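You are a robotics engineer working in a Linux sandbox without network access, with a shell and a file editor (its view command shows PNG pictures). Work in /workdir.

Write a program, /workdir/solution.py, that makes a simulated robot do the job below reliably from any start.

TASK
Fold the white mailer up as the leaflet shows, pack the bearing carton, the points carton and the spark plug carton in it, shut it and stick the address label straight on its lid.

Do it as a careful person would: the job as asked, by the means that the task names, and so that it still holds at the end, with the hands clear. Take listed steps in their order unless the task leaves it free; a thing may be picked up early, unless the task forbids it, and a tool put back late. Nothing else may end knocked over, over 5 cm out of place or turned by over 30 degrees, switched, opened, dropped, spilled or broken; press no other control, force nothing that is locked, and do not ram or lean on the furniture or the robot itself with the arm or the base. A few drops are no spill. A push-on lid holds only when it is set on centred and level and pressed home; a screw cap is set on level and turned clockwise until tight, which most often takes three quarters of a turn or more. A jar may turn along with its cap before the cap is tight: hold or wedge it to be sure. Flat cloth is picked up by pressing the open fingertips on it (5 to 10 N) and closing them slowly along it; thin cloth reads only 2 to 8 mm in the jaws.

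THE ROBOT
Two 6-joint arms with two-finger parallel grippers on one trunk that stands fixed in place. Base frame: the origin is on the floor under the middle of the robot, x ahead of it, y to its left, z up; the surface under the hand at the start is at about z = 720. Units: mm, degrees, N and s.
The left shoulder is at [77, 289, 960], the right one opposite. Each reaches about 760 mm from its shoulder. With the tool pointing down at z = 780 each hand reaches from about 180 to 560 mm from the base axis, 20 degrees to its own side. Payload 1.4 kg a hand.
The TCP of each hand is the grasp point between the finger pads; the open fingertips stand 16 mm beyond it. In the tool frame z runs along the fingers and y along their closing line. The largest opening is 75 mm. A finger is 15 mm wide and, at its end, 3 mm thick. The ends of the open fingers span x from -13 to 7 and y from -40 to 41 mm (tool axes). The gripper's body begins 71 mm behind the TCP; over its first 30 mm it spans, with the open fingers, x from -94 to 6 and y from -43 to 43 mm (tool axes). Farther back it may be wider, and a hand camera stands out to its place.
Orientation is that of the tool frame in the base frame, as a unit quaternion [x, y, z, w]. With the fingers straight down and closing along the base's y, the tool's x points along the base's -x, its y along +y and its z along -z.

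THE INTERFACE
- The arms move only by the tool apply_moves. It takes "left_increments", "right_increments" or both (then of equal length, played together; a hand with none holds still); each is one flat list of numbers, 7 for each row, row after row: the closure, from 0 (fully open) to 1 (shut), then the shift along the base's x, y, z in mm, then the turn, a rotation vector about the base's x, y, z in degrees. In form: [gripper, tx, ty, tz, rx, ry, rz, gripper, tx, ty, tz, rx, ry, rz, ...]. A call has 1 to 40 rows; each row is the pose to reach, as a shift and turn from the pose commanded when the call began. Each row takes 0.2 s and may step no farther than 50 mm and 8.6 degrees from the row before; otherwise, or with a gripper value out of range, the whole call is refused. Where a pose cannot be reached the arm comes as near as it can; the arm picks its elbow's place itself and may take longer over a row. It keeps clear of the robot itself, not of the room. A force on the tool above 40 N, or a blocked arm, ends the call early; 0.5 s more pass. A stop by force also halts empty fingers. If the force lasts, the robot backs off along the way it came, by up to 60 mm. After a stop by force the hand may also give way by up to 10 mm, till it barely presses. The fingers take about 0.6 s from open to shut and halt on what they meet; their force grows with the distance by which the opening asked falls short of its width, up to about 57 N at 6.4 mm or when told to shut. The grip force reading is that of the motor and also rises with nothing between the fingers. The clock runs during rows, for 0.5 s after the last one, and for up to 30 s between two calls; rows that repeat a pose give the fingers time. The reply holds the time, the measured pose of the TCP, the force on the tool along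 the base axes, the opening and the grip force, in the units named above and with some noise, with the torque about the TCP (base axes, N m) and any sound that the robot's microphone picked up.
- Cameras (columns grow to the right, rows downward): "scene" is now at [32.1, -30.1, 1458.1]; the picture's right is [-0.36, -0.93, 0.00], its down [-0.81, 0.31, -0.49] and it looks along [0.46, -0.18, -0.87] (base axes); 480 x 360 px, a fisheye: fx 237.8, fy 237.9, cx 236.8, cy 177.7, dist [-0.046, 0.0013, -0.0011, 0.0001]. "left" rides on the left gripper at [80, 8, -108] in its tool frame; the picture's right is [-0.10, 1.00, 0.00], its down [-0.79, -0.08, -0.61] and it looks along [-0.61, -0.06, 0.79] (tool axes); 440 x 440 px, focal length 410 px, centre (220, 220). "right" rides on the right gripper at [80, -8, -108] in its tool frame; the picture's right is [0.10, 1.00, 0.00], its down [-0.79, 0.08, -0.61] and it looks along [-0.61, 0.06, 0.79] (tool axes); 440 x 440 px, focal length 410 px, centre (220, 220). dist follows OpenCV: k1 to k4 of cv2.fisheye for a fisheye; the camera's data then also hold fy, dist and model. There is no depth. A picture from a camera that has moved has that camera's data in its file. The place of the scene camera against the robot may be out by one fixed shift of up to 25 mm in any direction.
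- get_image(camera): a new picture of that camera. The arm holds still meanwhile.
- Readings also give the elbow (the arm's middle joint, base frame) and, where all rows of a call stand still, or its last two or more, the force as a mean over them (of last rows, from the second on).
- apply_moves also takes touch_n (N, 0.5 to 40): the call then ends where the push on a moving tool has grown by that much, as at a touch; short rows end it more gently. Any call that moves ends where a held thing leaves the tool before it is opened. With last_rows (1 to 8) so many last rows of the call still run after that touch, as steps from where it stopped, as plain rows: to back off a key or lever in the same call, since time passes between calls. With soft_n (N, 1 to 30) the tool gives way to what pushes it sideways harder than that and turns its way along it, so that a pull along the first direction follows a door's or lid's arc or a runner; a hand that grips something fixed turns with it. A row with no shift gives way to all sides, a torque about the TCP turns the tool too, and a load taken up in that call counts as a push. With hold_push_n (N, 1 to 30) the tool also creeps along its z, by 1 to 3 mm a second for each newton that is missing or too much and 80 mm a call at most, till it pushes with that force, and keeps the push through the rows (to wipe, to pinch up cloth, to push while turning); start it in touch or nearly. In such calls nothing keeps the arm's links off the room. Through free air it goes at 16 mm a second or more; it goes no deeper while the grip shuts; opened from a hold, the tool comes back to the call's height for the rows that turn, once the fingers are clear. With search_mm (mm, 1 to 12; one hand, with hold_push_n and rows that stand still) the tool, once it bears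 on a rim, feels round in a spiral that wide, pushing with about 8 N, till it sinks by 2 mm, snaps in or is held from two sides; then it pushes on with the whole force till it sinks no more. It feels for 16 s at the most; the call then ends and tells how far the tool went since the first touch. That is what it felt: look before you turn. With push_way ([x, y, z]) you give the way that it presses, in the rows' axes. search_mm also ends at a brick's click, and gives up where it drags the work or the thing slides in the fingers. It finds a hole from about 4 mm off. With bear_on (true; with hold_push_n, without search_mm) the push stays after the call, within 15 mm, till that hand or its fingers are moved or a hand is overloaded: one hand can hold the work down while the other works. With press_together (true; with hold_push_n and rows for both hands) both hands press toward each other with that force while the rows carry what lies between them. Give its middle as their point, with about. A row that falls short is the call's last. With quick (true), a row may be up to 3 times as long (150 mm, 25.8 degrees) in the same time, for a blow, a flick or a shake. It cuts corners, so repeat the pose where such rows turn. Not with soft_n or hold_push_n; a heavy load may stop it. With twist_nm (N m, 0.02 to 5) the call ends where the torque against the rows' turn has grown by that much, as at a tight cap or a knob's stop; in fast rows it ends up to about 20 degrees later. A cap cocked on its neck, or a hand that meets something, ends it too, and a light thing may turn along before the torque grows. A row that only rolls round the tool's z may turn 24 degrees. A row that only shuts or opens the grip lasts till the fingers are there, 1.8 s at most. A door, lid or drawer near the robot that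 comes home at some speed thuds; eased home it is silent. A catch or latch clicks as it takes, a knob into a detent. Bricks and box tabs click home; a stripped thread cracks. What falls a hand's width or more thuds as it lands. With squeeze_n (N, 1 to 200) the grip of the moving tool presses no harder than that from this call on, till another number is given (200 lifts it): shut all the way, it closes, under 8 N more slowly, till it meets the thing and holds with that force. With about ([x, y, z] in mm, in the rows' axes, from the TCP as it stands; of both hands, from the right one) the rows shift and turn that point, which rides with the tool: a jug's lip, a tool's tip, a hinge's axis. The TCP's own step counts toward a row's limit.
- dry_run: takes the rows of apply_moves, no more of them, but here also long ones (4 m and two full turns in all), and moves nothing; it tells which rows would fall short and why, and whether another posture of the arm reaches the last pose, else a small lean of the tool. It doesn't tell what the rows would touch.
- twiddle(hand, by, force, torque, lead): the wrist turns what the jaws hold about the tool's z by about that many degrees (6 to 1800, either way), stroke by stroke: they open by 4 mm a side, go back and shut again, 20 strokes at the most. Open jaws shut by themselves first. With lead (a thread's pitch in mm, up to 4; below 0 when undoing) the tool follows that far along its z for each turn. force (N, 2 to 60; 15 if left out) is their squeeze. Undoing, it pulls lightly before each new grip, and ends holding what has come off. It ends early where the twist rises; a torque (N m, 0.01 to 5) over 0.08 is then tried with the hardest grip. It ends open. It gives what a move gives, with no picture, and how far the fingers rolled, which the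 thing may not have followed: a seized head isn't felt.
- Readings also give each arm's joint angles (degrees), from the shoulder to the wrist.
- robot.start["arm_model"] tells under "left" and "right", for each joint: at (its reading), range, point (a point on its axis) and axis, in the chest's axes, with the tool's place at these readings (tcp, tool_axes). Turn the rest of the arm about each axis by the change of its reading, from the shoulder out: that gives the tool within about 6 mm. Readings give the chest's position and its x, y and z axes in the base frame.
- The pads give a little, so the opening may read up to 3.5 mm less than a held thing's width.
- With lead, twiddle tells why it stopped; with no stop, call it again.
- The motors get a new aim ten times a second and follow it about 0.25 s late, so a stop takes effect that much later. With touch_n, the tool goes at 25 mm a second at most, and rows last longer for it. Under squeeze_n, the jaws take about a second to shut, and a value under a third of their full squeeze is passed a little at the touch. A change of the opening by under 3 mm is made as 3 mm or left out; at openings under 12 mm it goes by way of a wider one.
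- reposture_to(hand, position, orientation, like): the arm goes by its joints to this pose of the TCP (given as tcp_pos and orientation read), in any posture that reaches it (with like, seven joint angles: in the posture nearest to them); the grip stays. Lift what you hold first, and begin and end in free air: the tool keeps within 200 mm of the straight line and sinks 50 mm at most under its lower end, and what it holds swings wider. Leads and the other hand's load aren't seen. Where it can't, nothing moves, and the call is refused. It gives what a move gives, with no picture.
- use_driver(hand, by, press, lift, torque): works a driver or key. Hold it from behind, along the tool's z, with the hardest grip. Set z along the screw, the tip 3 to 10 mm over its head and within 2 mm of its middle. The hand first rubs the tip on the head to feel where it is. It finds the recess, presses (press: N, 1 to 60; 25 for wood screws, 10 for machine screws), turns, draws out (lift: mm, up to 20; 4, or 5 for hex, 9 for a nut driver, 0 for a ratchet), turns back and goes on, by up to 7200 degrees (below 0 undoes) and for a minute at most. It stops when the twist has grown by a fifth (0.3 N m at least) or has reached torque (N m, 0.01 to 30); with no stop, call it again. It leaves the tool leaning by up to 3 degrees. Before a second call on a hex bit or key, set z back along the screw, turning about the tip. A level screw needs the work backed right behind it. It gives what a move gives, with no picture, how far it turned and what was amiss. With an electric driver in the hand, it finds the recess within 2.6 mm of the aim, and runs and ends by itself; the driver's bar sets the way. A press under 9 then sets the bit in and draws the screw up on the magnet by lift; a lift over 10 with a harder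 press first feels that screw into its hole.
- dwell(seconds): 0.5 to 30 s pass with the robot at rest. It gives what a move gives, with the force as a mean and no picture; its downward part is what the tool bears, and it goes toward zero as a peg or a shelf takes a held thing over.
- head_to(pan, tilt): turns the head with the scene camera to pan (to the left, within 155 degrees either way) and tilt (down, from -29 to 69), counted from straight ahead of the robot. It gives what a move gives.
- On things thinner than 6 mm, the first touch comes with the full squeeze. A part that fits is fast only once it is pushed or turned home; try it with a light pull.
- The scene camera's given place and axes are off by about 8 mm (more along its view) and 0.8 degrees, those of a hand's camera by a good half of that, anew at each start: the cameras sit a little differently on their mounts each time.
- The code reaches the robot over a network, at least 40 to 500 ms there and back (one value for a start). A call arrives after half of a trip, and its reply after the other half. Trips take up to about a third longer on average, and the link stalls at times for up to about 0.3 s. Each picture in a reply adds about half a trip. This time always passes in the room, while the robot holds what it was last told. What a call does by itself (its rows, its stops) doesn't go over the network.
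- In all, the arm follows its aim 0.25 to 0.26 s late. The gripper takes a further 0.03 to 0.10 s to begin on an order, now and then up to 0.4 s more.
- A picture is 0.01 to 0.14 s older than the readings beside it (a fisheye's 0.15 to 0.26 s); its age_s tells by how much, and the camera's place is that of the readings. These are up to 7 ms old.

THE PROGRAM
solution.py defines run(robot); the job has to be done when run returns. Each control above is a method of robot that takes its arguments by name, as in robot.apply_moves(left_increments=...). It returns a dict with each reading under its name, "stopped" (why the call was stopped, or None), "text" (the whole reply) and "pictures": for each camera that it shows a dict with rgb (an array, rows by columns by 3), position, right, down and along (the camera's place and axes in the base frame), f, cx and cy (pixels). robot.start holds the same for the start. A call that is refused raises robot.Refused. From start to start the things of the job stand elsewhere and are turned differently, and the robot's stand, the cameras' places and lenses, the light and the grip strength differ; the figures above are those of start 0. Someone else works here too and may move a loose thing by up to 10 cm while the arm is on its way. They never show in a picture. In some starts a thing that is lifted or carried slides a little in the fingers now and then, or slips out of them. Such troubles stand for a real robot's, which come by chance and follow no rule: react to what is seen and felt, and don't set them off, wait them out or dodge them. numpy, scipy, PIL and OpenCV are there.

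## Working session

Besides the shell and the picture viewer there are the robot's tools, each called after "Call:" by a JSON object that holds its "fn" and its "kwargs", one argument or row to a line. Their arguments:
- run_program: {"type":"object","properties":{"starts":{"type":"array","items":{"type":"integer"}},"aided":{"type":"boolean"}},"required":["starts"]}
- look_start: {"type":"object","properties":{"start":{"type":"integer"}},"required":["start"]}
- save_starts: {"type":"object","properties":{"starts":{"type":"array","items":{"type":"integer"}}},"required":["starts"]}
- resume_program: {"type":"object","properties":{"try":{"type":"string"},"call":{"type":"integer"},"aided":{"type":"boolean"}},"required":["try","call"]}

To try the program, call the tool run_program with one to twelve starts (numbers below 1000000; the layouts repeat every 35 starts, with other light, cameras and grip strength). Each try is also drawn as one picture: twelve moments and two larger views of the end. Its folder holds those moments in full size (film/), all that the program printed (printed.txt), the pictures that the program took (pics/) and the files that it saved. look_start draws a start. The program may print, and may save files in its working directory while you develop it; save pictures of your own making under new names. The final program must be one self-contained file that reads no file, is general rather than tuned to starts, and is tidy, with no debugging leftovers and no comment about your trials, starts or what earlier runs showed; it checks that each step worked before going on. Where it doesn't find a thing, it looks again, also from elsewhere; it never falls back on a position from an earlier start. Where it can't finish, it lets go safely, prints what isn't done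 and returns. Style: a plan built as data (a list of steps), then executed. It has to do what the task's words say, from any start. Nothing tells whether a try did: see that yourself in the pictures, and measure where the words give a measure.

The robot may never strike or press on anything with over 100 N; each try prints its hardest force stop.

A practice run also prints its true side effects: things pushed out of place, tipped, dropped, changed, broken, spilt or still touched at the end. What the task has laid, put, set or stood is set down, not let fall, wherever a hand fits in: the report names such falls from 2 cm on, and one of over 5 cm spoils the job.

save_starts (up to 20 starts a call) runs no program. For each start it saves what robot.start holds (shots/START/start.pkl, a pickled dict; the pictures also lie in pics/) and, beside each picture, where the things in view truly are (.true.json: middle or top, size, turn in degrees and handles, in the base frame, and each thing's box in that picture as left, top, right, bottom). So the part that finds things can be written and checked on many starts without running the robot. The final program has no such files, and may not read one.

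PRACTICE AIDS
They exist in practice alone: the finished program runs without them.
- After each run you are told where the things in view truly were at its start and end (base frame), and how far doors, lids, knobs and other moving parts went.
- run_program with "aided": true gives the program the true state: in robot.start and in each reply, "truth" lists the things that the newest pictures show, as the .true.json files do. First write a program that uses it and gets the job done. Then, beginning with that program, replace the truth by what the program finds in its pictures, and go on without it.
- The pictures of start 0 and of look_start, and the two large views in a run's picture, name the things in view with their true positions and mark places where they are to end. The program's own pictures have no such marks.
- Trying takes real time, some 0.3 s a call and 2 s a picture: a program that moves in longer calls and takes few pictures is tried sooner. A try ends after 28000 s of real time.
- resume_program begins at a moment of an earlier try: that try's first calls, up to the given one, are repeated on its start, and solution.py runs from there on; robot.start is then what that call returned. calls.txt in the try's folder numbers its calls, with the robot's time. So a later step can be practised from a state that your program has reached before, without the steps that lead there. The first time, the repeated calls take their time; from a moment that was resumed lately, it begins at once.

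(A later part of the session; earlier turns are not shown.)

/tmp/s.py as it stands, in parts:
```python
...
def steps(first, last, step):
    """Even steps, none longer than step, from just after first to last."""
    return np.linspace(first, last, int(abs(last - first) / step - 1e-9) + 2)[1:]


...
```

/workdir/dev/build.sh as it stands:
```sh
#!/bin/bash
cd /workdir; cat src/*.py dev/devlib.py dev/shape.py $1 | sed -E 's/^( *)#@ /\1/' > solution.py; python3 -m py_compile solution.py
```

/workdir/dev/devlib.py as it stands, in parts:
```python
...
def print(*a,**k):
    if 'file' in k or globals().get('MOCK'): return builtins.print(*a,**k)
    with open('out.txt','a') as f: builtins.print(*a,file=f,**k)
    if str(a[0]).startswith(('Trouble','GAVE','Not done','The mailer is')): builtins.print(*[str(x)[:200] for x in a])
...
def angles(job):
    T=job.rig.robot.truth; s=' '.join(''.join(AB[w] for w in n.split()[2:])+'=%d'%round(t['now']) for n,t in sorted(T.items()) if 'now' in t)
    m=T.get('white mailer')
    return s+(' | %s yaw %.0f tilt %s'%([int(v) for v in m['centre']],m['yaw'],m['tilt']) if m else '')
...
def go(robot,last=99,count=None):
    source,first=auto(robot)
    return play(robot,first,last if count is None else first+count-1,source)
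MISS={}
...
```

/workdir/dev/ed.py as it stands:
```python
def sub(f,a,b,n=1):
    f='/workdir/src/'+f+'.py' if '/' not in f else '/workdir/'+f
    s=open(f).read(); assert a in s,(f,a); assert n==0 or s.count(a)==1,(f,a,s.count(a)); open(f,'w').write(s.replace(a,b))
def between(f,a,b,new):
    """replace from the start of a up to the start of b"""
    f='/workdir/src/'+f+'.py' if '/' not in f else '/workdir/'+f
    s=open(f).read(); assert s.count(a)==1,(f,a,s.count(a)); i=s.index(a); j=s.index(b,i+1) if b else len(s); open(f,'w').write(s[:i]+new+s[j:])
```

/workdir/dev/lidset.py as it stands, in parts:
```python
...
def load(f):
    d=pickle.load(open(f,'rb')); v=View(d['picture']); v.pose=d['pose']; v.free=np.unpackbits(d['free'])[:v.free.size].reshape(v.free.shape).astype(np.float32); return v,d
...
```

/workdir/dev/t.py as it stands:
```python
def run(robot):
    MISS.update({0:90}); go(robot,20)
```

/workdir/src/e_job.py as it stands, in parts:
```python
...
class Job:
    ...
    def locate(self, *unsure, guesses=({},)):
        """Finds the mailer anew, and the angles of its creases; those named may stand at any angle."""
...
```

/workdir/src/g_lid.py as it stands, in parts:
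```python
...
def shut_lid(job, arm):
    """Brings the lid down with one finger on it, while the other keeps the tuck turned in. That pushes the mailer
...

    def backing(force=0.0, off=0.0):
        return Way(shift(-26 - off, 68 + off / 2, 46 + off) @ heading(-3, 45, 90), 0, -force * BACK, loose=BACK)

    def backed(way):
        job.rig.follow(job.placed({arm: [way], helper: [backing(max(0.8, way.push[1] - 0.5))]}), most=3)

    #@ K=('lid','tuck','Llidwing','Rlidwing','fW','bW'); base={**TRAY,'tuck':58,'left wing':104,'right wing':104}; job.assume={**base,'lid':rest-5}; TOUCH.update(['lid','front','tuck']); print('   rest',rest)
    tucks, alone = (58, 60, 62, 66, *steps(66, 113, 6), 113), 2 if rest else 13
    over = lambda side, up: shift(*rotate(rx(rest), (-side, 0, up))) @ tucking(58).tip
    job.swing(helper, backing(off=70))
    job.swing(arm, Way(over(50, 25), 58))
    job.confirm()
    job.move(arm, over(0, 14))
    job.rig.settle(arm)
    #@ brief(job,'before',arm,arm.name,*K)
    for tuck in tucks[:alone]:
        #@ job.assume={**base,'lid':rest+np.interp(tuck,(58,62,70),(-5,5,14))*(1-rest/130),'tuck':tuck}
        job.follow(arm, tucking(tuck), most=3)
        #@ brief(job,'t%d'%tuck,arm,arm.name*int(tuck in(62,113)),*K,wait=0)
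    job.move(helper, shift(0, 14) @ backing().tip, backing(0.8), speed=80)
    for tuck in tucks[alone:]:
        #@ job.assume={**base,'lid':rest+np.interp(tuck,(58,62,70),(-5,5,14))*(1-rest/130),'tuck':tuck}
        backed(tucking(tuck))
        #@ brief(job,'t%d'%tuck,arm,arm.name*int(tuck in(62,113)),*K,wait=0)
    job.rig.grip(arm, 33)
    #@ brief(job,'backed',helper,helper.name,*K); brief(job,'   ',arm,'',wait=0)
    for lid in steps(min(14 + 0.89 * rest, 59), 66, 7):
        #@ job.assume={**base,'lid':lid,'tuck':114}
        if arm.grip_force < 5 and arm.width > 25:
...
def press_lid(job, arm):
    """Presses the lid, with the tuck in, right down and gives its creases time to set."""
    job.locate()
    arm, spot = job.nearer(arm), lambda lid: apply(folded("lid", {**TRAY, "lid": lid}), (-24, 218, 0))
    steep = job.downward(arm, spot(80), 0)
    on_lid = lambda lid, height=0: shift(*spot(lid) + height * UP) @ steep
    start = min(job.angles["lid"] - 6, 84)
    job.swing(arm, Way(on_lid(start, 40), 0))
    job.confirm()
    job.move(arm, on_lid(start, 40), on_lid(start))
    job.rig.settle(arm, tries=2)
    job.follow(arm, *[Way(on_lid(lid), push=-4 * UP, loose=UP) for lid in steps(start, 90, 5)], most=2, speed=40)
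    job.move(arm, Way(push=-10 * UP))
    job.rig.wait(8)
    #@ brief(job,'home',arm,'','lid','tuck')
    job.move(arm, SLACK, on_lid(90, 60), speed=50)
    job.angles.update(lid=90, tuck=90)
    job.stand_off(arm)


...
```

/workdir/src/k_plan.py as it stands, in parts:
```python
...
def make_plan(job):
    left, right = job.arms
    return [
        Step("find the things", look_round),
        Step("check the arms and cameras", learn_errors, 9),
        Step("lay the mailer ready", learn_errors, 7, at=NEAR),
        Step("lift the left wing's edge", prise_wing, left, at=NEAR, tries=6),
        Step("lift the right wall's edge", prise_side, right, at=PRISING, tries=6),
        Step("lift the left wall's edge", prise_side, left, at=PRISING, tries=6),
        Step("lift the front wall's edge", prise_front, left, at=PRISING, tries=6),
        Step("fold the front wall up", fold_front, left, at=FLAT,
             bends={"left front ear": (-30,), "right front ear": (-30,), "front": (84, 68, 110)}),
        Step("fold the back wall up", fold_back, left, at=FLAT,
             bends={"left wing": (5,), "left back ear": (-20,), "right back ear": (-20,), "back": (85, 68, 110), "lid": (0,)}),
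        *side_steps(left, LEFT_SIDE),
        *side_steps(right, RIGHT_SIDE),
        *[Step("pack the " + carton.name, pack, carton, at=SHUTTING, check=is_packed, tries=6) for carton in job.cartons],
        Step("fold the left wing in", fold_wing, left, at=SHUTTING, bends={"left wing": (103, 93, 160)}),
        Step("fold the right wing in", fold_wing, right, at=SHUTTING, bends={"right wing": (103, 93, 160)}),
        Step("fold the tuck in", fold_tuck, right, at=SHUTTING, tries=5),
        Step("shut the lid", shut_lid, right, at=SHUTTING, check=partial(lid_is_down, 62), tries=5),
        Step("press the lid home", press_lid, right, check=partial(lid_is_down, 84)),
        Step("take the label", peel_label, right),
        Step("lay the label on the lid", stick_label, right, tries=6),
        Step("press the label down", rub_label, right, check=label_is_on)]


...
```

View /workdir/v/a.png

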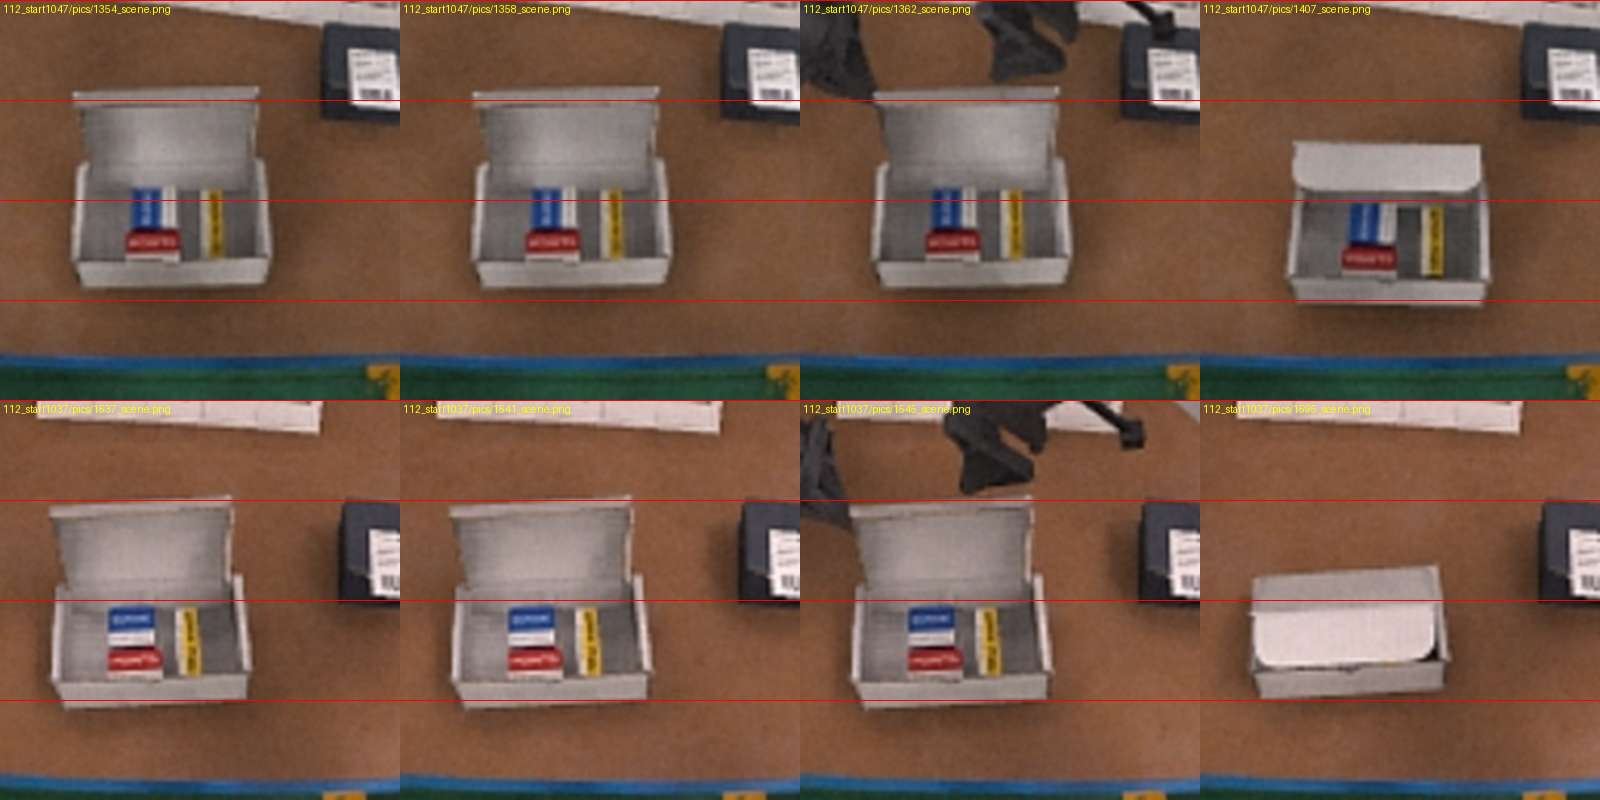

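```bash
cd /workdir; sed -i 's/, 113), 2 if rest else 13$/, 113), 2 if rest else 4/' src/g_lid.py; dev/build.sh dev/t.py; V=2 python3 -u dev/mock.py 14 19 19 2>&1 | cut -c1-260; grep -n "def settle" -A22 src/b_arm.py
```

```text
#### layout 14 [(362, 130, -88), (410, 140, -76), (410, 140, -76), (415, 10, -90), (395, 70, -88), (440, 0, -90)]
  == 19 shut the lid
   rest 0
    shut_lid2349: [l back:f2@-0 0] [l left wing:f1@61 5]
    shut_lid2352/backed2334: [l back:f2@-0 0]
    shut_lid2352/backed2334: [l back:f2@-0 0]
    shut_lid2352/backed2334: [l back:f2@-0 0]
    shut_lid2352/backed2334: [l back:f2@-0 0]
    shut_lid2352/backed2334: [l back:f2@-0 0]
    shut_lid2352/backed2334: [l back:f2@-0 0]
    shut_lid2352/backed2334: [l back:f2@-0 0]
    shut_lid2352/backed2334: [l back:f2@-0 0]
    shut_lid2352/backed2334: [l back:f2@-0 0]
    shut_lid2361/backed2334: [l back:f2@-0 0]
    shut_lid2361/backed2334: [l back:f2@-0 0]
    shut_lid2361/backed2334: [l back:f2@-0 0]
    shut_lid2361/backed2334: [l back:f2@-0 0]
    shut_lid2361/backed2334: [l back:f2@-0 0]
    shut_lid2361/backed2334: [l back:f2@-0 0]
    shut_lid2361/backed2334: [l back:f2@-0 0]
    shut_lid2361/backed2334: [l back:f2@-0 0]
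    do2597/shut_lid2363: [l back:f2@-0 0]
   5 s
347:    def settle(self, *arms, within=0.8, tries=4):
348-        """Trims the aim of free hands till the readings are the wanted ones."""
349-        for _ in range(tries):
350-            self.wait()
351-            aims = {}
352-            for arm in arms:
353-                distance, angle = gap(arm.tip, arm.wanted)
354-                if distance > within or angle > within:
355-                    miss = arm.goal - arm.q
356-                    onward = np.sign(miss) == np.sign(arm.lead)
357-                    trimmed = np.where(onward, arm.lead + miss, np.sign(miss) * 0.85 * FRICTION)
358-                    arm.lead = np.where(np.abs(miss) > 0.12, np.clip(trimmed, -3, 3), arm.lead)
359-                    aims[arm] = [(arm.goal + arm.lead + arm.give(arm.goal, arm.push), arm.width)]
360-            if not aims:
361-                return
362-            self.send(aims)
363-
364-
```

Call:
{"fn": "resume_program", "kwargs": {
  "try": "111_start155",
  "call": 1405,
  "aided": true
}}

```text
start 155: the program ran to its end; ended at 2644 s after 237 calls; force stops 0; side effects: none; picture: runs/117_start155/film.png
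truly, at the start (base frame, mm): white mailer middle [412.0, 12.0, 721.0], turned -93.0 degrees; bearing carton middle [687.0, 134.0, 729.0], turned 5.0 degrees; white mailer inside top [416.0, 12.0, 723.0], turned -93.0 degrees; points carton middle [349.0, -274.0, 730.0], turned 176.0 degrees; spark plug carton middle [585.0, 192.0, 732.0], turned 161.0 degrees; address label middle [531.0, -385.0, 795.0], turned -126.0 degrees; white mailer right front ear middle [315.0, -110.0, 721.0], turned to -0.0 degrees (shut 90.0, open 0.0); white mailer right wall top middle [403.0, -156.0, 721.0], turned to 0.0 degrees (shut 90.0, open 0.0); white mailer right outer wall middle [405.0, -122.0, 721.0], turned to 0.0 degrees (shut 90.0, open 0.0); white mailer right inner wall middle [401.0, -189.0, 721.0], turned to 0.0 degrees (shut 90.0, open 0.0); white mailer front wall middle [321.0, 17.0, 721.0], turned to 0.0 degrees (shut 90.0, open 0.0); white mailer right back ear middle [496.0, -120.0, 721.0], turned to 0.0 degrees (shut 90.0, open 0.0); white mailer left inner wall middle [423.0, 213.0, 721.0], turned to 0.0 degrees (shut 90.0, open 0.0); white mailer back wall middle [504.0, 7.0, 721.0], turned to -0.0 degrees (shut 90.0, open 0.0); white mailer left wall top middle [422.0, 179.0, 721.0], turned to 0.0 degrees (shut 90.0, open 0.0); white mailer left front ear middle [329.0, 144.0, 721.0], turned to -0.0 degrees (shut 90.0, open 0.0)
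truly, at the end (base frame, mm): address label middle [531.0, -385.0, 795.0], turned -126.0 degrees; label feeder middle [561.0, -408.0, 757.0], turned -126.0 degrees; white mailer right wall top middle [438.0, -90.0, 783.0], turned to 78.1 degrees (shut 90.0, open 0.0); white mailer left wall top middle [460.0, 109.0, 783.0], turned to 87.4 degrees (shut 90.0, open 0.0); white mailer right outer wall middle [438.0, -94.0, 752.0], turned to 89.7 degrees (shut 90.0, open 0.0); white mailer right inner wall middle [438.0, -86.0, 754.0], turned to 101.1 degrees (shut 90.0, open 0.0); white mailer left outer wall middle [460.0, 112.0, 752.0], turned to 89.6 degrees (shut 90.0, open 0.0); white mailer left inner wall middle [459.0, 105.0, 753.0], turned to 91.9 degrees (shut 90.0, open 0.0); white mailer left lid wing middle [459.0, 96.0, 758.0], turned to 103.1 degrees (shut 90.0, open 0.0); white mailer front wall middle [387.0, 16.0, 752.0], turned to 89.3 degrees (shut 90.0, open 0.0); white mailer tuck flap middle [390.0, 16.0, 751.0], turned to 88.4 degrees (shut 90.0, open 0.0); white mailer lid middle [449.0, 9.0, 780.0], turned to 91.2 degrees (shut 90.0, open 0.0); white mailer back wall middle [510.0, 3.0, 752.0], turned to 91.0 degrees (shut 90.0, open 0.0)
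truly, parts that move: white mailer right front ear turns from 90 (shut) to 0 (open) degrees: -0 at the start, -0 to 89.6 on the way, 89.6 at the end; white mailer right wall top turns from 90 (shut) to 0 (open) degrees: 0 at the start, 0 to 78.3 on the way, 78.1 at the end; white mailer right outer wall turns from 90 (shut) to 0 (open) degrees: 0 at the start, 0 to 89.7 on the way, 89.7 at the end; white mailer right inner wall turns from 90 (shut) to 0 (open) degrees: 0 at the start, 0 to 101.1 on the way, 101.1 at the end; white mailer front wall turns from 90 (shut) to 0 (open) degrees: 0 at the start, 0 to 90 on the way, 89.3 at the end; white mailer right back ear turns from 90 (shut) to 0 (open) degrees: 0 at the start, 0 to 0 on the way, 0 at the end; white mailer left inner wall turns from 90 (shut) to 0 (open) degrees: 0 at the start, 0 to 92.4 on the way, 91.9 at the end; white mailer back wall turns from 90 (shut) to 0 (open) degrees: -0 at the start, -0 to 91.3 on the way, 91 at the end
Trouble as I tried to shut the lid: it isn't seen to be done.
```

```bash
cd /workdir; cut -c1-170 runs/117_start155/out.txt | sed -E 's/ (bW|fW|Llidwing|Rlidwing)=[0-9]+//g' | grep -v "\] r-\?[0-9]\| at \["
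```

```text
RESUMED (0.0, '111_start155', 's18')
== 19 shut the lid 03:33:35 {} cpu 0
   rest 0
[1423] before r [-23.3  71.  224.4] F[ 0.7 -1.4 -0.4] w58 g0 lid=-1 tuck=54  [438,4,721] -88
[1424] t58 r [-22.4  64.3 202.3] F[-0.5  1.9  1.1] w58 g0 lid=1 tuck=64  [438,4,721] -88
[1425] t60 r [-24.8  54.1 206.1] F[-1.5  2.6  1.3] w58 g0 lid=3 tuck=61  [438,4,721] -88
[1427] t62 r [-24.5  44.  202.7] F[-0.5  3.   1.4] w58 g0 lid=7 tuck=61  [438,4,721] -88
[1428] t66 r [-23.6  34.8 197.8] F[-0.9  2.8  2. ] w58 g0 lid=9 tuck=68  [438,4,721] -88
[1430] t71 r [-23.8  26.4 191.3] F[-1.1  1.6  1.9] w58 g0 lid=12 tuck=76  [435,4,721] -87
[1431] t77 r [-23.8  24.2 183.8] F[ 0.6 -2.2  2.3] w58 g0 lid=13 tuck=82  [435,4,721] -87
[1432] t83 r [-22.8  22.9 177.5] F[ 0.3 -1.6  2.1] w58 g0 lid=15 tuck=86  [435,4,721] -87
[1433] t89 r [-21.8  18.  168. ] F[ 1.1 -2.6  3.7] w55 g0 lid=18 tuck=93  [435,4,721] -87
[1434] t95 r [-21.6  15.5 162.2] F[ 1.3 -4.4  3.5] w55 g0 lid=20 tuck=96  [435,4,721] -87
[1435] t101 r [-21.4  15.4 159.1] F[ 1.7 -5.   4.5] w51 g1 lid=19 tuck=100  [435,4,721] -87
[1436] t107 r [-21.3  19.5 154.4] F[ 2.9 -4.9  4.9] w48 g1 lid=18 tuck=114  [435,4,721] -87
[1438] t113 r [-21.6  17.9 152. ] F[ 2.8 -5.7  5.6] w46 g1 lid=19 tuck=115  [435,4,721] -87
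[1440] t113 r [-21.1  18.  151.8] F[ 2.3 -3.8  6.4] w46 g2 lid=19 tuck=115  [435,4,721] -87
[1443] backed l [-23.7  65.8  49.3] F[ 0.5  4.4 -0.6] w0 g40 lid=18 tuck=115  [435,4,721] -87
[1443]     r [-21.5  13.9 155. ] F[ 3.2 -6.2  6.8] w34 g5 
[1446] a20 r [-23.4   7.3 154.4] F[ 0.3 -0.2  9.1] w31 g11 lid=20 tuck=116  [435,4,721] -87
[1447] a27 r [-22.2  -3.  148.6] F[ 1.7 -1.4  8.4] w31 g11 lid=27 tuck=116  [435,4,721] -87
[1448] a33 r [-20.3 -12.  141.1] F[ 2.5 -3.5  7.5] w31 g11 lid=33 tuck=116  [435,4,721] -87
[1449] a40 r [-21.3 -18.5 133.9] F[ 1.5 -3.8  6.8] w31 g10 lid=39 tuck=115  [436,6,722] -88
   [1450] STOP stopped in row 3 (right hand): the held thing left the tool; the commanded pose is now the measured one
   stop dev ('l', array([ 0.8, -0.1,  0.3,  6.1, -1.1, -0.1]), array([26.,  6.]), array([15., 67., 59., 40., 46., 24.])) ('r', array([-0.1, -0.5,  3.5, -9.5,  6.7, -2.8])
   [1451] STOP stopped in row 2 (right hand): the held thing left the tool; the commanded pose is now the measured one
   stop dev ('l', array([ 0.3, -0. ,  0.1,  1.7, -0.3, -0. ]), array([8., 2.]), array([15., 67., 59., 40., 46., 24.])) ('r', array([-0.1, -0.1,  1. , -2.7,  2. , -0.9]), 
[1453] a46 r [-28.3 -22.7 125.5] F[ 0.2 -4.2  5.8] w30 g2 lid=46 tuck=115  [439,11,722] -90
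   [1456] STOP stopped in row 4 (right hand): the held thing left the tool; the commanded pose is now the measured one
   stop dev ('l', array([-0.7, -1.7, -1.1,  3.7, -1.3, -1.5]), array([22.,  1.]), array([13., 72., 46., 50., 45., 20.])) ('r', array([-0.6,  0.5,  0.8, -1.1,  2.9, -0.9])
[1460] f58 r [-16.  -37.  118.5] F[0.  3.6 0.3] w66 g0 lid=53 tuck=69  [453,9,721] -93
[1461] f66 r [-20.3 -49.2 107.5] F[-1.4  2.7  1.4] w66 g1 lid=60 tuck=69  [444,10,721] -96
[1462] f74 r [-21.2 -55.2  95.5] F[-0.4  2.   1.8] w66 g1 lid=67 tuck=69  [444,10,721] -96
[1463] f82 r [-21.9 -59.7  80.7] F[0.5 0.8 3.7] w66 g1 lid=75 tuck=69  [444,10,721] -96
[1464] f90 r [-19.8 -63.9  66. ] F[0.1 0.7 4.3] w66 g0 lid=84 tuck=64  [444,10,721] -96
[1474] lid seen at 42 l [-150.8   -2.7  119.4] F[-0.9 -2.7 -0.4] w75 g0 LWtop=87 lid=46 RWtop=78 tuck=64  [444,10,721] -96
   plain 0.18
Trouble as I tried to shut the lid: it isn't seen to be done.
[1479] trouble l [-354.1 -157.3  190.1] F[-0.5  1.7  0.7] w75 r [387.6 -68.6 191.8] F[ 0.2  0.2 -0.9] w66 | lid=46 RWtop=78 tuck=64 | [444, 10, 721] yaw -96 tilt 0
[1494] lid seen at 42 l [-149.5   -2.1  120.8] F[-0.8 -2.4  0.1] w75 g0 LWtop=87 lid=46 RWtop=78 tuck=64  [444,10,721] -96
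   plain 0.15
[1515] held l [-90.3 -21.9  70.1] F[-0.7  1.  12.3] w46 g0 lid=46 tuck=64  [444,10,721] -96
[1525] beside r [105.9 -63.2 111.9] F[ 1.5  1.3 -0.9] w0 g41 lid=46  [444,10,721] -96
[1527] hooked r [ 72.  -61.   93.3] F[ 1.4 -0.9  0.6] w0 g40 tuck=64  [444,10,721] -96
[1540] raised r [149.9 -18.6 197.5] F[-0.3 -0.  -0.6] w0 g40 lid=2 tuck=64  [444,10,721] -96
[1547] lid seen at 0 l [-150.2   -1.3  121.6] F[-1.2 -2.5  0.5] w75 g0 LWtop=87 lid=2 RWtop=78 tuck=65  [444,9,721] -96
   plain -0.70
   rest 0
[1562] before r [-23.9  68.2 223.4] F[-1.7  0.1 -0.8] w58 g0 lid=2 tuck=65  [444,9,721] -96
[1563] t58 r [-22.7  64.2 204.4] F[0.6 0.3 0.2] w58 g0 lid=2 tuck=65  [444,9,721] -96
[1564] t60 r [-22.9  55.1 201.6] F[-2.   2.7  0.8] w58 g0 lid=5 tuck=66  [444,9,721] -96
[1566] t62 r [-22.3  43.4 199.1] F[-1.2  2.3  0. ] w58 g0 lid=8 tuck=66  [444,9,721] -96
[1567] t66 r [-21.7  31.8 193.6] F[-0.5  2.   1.5] w58 g0 lid=15 tuck=66  [444,9,721] -96
[1569] t71 r [-19.8  25.  186.2] F[-1.   2.2  1.4] w58 g0 lid=20 tuck=70  [444,9,721] -96
[1570] t77 r [-18.7  22.5 180.8] F[ 2.5 -2.8 -0.4] w58 g0 lid=21 tuck=72  [444,9,721] -96
[1571] t83 r [-19.6  17.9 172.7] F[ 2.8 -2.6  1.1] w58 g0 lid=24 tuck=75  [444,9,721] -96
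[1572] t89 r [-21.1  17.3 169.6] F[ 2.  -4.3  2.4] w55 g0 lid=24 tuck=81  [444,9,721] -96
[1573] t95 r [-21.2  16.7 163.8] F[ 3.3 -4.5  2.9] w55 g0 lid=24 tuck=88  [444,9,721] -96
[1574] t101 r [-25.1  17.  160.2] F[ 3.2 -4.7  3.4] w51 g2 lid=24 tuck=96  [444,9,721] -96
[1575] t107 r [-24.7  19.1 157.6] F[ 3.6 -5.2  3.2] w49 g1 lid=23 tuck=104  [444,9,721] -96
[1577] t113 r [-24.9  19.4 153.7] F[ 2.9 -5.9  4.8] w46 g2 lid=23 tuck=114  [444,9,721] -96
[1579] t113 r [-24.9  19.4 154.2] F[ 3.1 -5.   5.6] w46 g2 lid=23 tuck=114  [444,9,721] -96
[1582] backed l [-26.   69.2  44. ] F[-0.8  2.6 -0.3] w0 g41 lid=23 tuck=115  [444,9,721] -96
[1582]     r [-24.8  14.3 155.3] F[ 2.7 -4.8  6.7] w34 g2 
[1585] a20 r [-25.1   1.1 148.9] F[-0.9 -2.2  6.5] w30 g3 lid=30 tuck=115  [444,9,721] -96
[1588] a27 r [-24.2  -3.6 147.6] F[ 0.1 -2.5  7.7] w27 g4 lid=33 tuck=115  [444,9,722] -96
[1591] a33 r [-24.   -8.9 145.3] F[ 0.9 -5.3  8.5] w25 g14 lid=35 tuck=116  [444,9,722] -96
[1592] a40 r [-23.2 -17.1 137.4] F[ 0.6 -5.6  7.8] w24 g13 lid=41 tuck=116  [444,10,722] -96
[1593] a46 r [-23.1 -25.2 127.5] F[ 2.3 -7.6  9.2] w24 g13 lid=48 tuck=116  [444,10,722] -96
[1594] a53 r [-22.2 -31.5 116.9] F[ 2.2 -8.7  7.3] w24 g13 lid=54 tuck=116  [444,10,722] -96
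[1595] a59 r [-24.3 -34.  107.8] F[ 1.1 -7.7  5.9] w24 g11 lid=60 tuck=116  [447,11,721] -97
[1597] a66 r [-26.6 -36.3  95. ] F[ 1.7 -9.1  6.1] w24 g11 lid=67 tuck=116  [450,12,721] -98
   [1598] STOP stopped in row 7 (right hand): the held thing left the tool; the commanded pose is now the measured one
   stop dev ('l', array([ 1.2,  0.5,  1.2,  5.3, -1.4,  0.1]), array([31.,  7.]), array([15., 81., 30., 60., 44., 13.])) ('r', array([-2.5,  2.4, -2.6,  3.6,  0.9,  0.5])
[1602] turned r [-25.5 -40.4  89. ] F[-0.2 -2.5  2.4] w23 g1 lid=75 tuck=101  [449,10,721] -96
[1603] p70 r [-13.2 -49.7  79.1] F[-0.4  2.2 -0.9] w66 g0 lid=77 tuck=100  [449,9,721] -96
[1604] p74 r [-13.4 -50.7  74.2] F[1.  1.3 3.3] w66 g0 lid=78 tuck=99  [449,9,721] -96
[1606] p78 r [-15.1 -52.9  70.9] F[0.8 1.4 2.9] w66 g0 lid=81 tuck=98  [449,9,721] -96
[1607] p83 r [-17.2 -55.2  65.2] F[2.6 0.4 3.4] w66 g1 lid=84 tuck=95  [449,9,721] -96
[1608] p88 r [-19.8 -58.   55.2] F[1.  0.5 3.2] w66 g1 lid=91 tuck=89  [449,9,721] -96
[1609] p90 r [-19.5 -58.3  53.3] F[ 3.5 -2.2  7.3] w66 g0 lid=91 tuck=89  [449,9,721] -96
[1619] lid seen at 90 l [-150.5   -0.8  119.1] F[-0.6 -2.6 -0.3] w75 g0 LWtop=87 lid=91 RWtop=78 tuck=88 
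   plain 0.91
   lean ('left', np.float64(10.195077776220197))
   load ('left', np.float64(8.5), np.float64(2.5))
CHECKPOINT s19 call 1620
== 20 press the lid home 03:40:28 {'apply_moves': 340, 'dwell': 46, 'get_image': 13, 'reposture_to': 2} cpu 13
[1634] home r [ 27.  -38.4  60.7] F[ 0.9 -0.3 13.1] w0 g41 lid=91 tuck=88 
[1641] lid seen at 90 l [-150.9   -1.2  119.1] F[-0.9 -2.6 -0.4] w75 g0 LWtop=87 lid=91 RWtop=78 tuck=88 
   plain 0.91
   load ('right', np.float64(0.8), np.float64(3.3))
CHECKPOINT s20 call 1642
```

```bash
cd /workdir; cat dev/x.py; grep -n "STRICT\|^MISS" dev/devlib.py | cut -c1-200; grep -n "^def go" -A28 dev/devlib.py | cut -c1-220; cd dev; python3 - <<'E'
from ed import *
sub('g_lid','tucks, alone = (58, 60, 62, 66, *steps(66, 113, 6), 113), 2 if rest else 4\n','')
sub('g_lid','for tuck in tucks[:alone]:','for tuck in (58, 60, 62, 66):')
sub('g_lid','for tuck in tucks[alone:]:','for tuck in (*steps(66, 113, 6), 113):')
E
cd ..; grep -n "over = lambda side" -B3 -A3 src/g_lid.py | cut -c1-150
```

```text
def run(robot):
    go(robot)
125:STRICT=False
162:MISS={}
159:def go(robot,last=99,count=None):
160-    source,first=auto(robot)
161-    return play(robot,first,last if count is None else first+count-1,source)
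162-MISS={}
163-
164-def fluff(job,arm,helper,pressing,backing,rest,K):
165-    job.move(helper, Way(shift(0, 14) @ backing().tip, push=(0, 0, 0)), backing(off=70))
166-    if MISS[job.setbacks]>50:
167-        P=lambda l,w=66: Way(pressing(l,w).tip@shift(z=-12),w,-3*UP)
168-        job.move(arm,P(50,arm.width),P(50,66))
169-        for lid in steps(50,MISS[job.setbacks],8):
170-            job.follow(arm,P(lid),most=2,speed=50); brief(job,'f%d'%lid,arm,'',*K)
171-        job.move(arm, SLACK, shift(z=80) @ P(lid).tip, speed=40)
172-    else: job.move(arm,SLACK); job.rig.grip(arm,70); job.draw_back(arm,50); brief(job,'let go',arm,'',*K)
173-    job.angles.update(lid=85, tuck=95); job.stand_off(arm, helper)
187-        job.rig.follow(job.placed({arm: [way], helper: [backing(max(0.8, way.push[1] - 0.5))]}), most=3)
188-
189-    #@ K=('lid','tuck','Llidwing','Rlidwing','fW','bW'); base={**TRAY,'tuck':58,'left wing':104,'right wing':104}; job.assume={**base,'lid':rest-5
190:        over = lambda side, up: shift(*rotate(rx(rest), (-side, 0, up))) @ tucking(58).tip
191-    job.swing(helper, backing(off=70))
192-    job.swing(arm, Way(over(50, 25), 58))
193-    job.confirm()
```

```bash
cd /workdir; sed -i 's/^        over = lambda side, up/    over = lambda side, up/' src/g_lid.py; cd dev; python3 - <<'E'
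from ed import *
sub('g_lid','''gives its creases time to set."""
    job.locate()
''','''gives its creases time to set."""
    if job.angles["lid"] < 62:
        shut_lid(job, arm)
    job.locate()
''')
sub('k_plan','check=partial(lid_is_down, 84)),','check=partial(lid_is_down, 84), tries=4),')
E
cd ..; cat > dev/t.py <<'E'
def run(robot):
    k=int(abs(robot.start['left_elbow'][0])*10+abs(robot.start['right_elbow'][1])*10)%4
    MISS.update({0:(0,90,50,74)[k]}); print('MISS',MISS); go(robot)
E
dev/build.sh dev/t.py; python3 -u dev/mock.py 14 19 20 2>&1 | cut -c1-200;  REST=40 python3 -u dev/mock.py 14 19 20 2>&1 | cut -c1-200; python3 -c "
import pickle;s=pickle.load(open('shots/3/start.pkl','rb'));print(s['left_elbow'],s['right_elbow'])"
```

```text
#### layout 14 [(362, 130, -88), (410, 140, -76), (410, 140, -76), (415, 10, -90), (395, 70, -88), (440, 0, -90)]
   rest 0
   2 s
#### layout 14 [(362, 130, -88), (410, 140, -76), (410, 140, -76), (415, 10, -90), (395, 70, -88), (440, 0, -90)]
   rest 10
   2 s
[111.0, 255.0, 1219.9] [194.0, -266.1, 1196.1]
```

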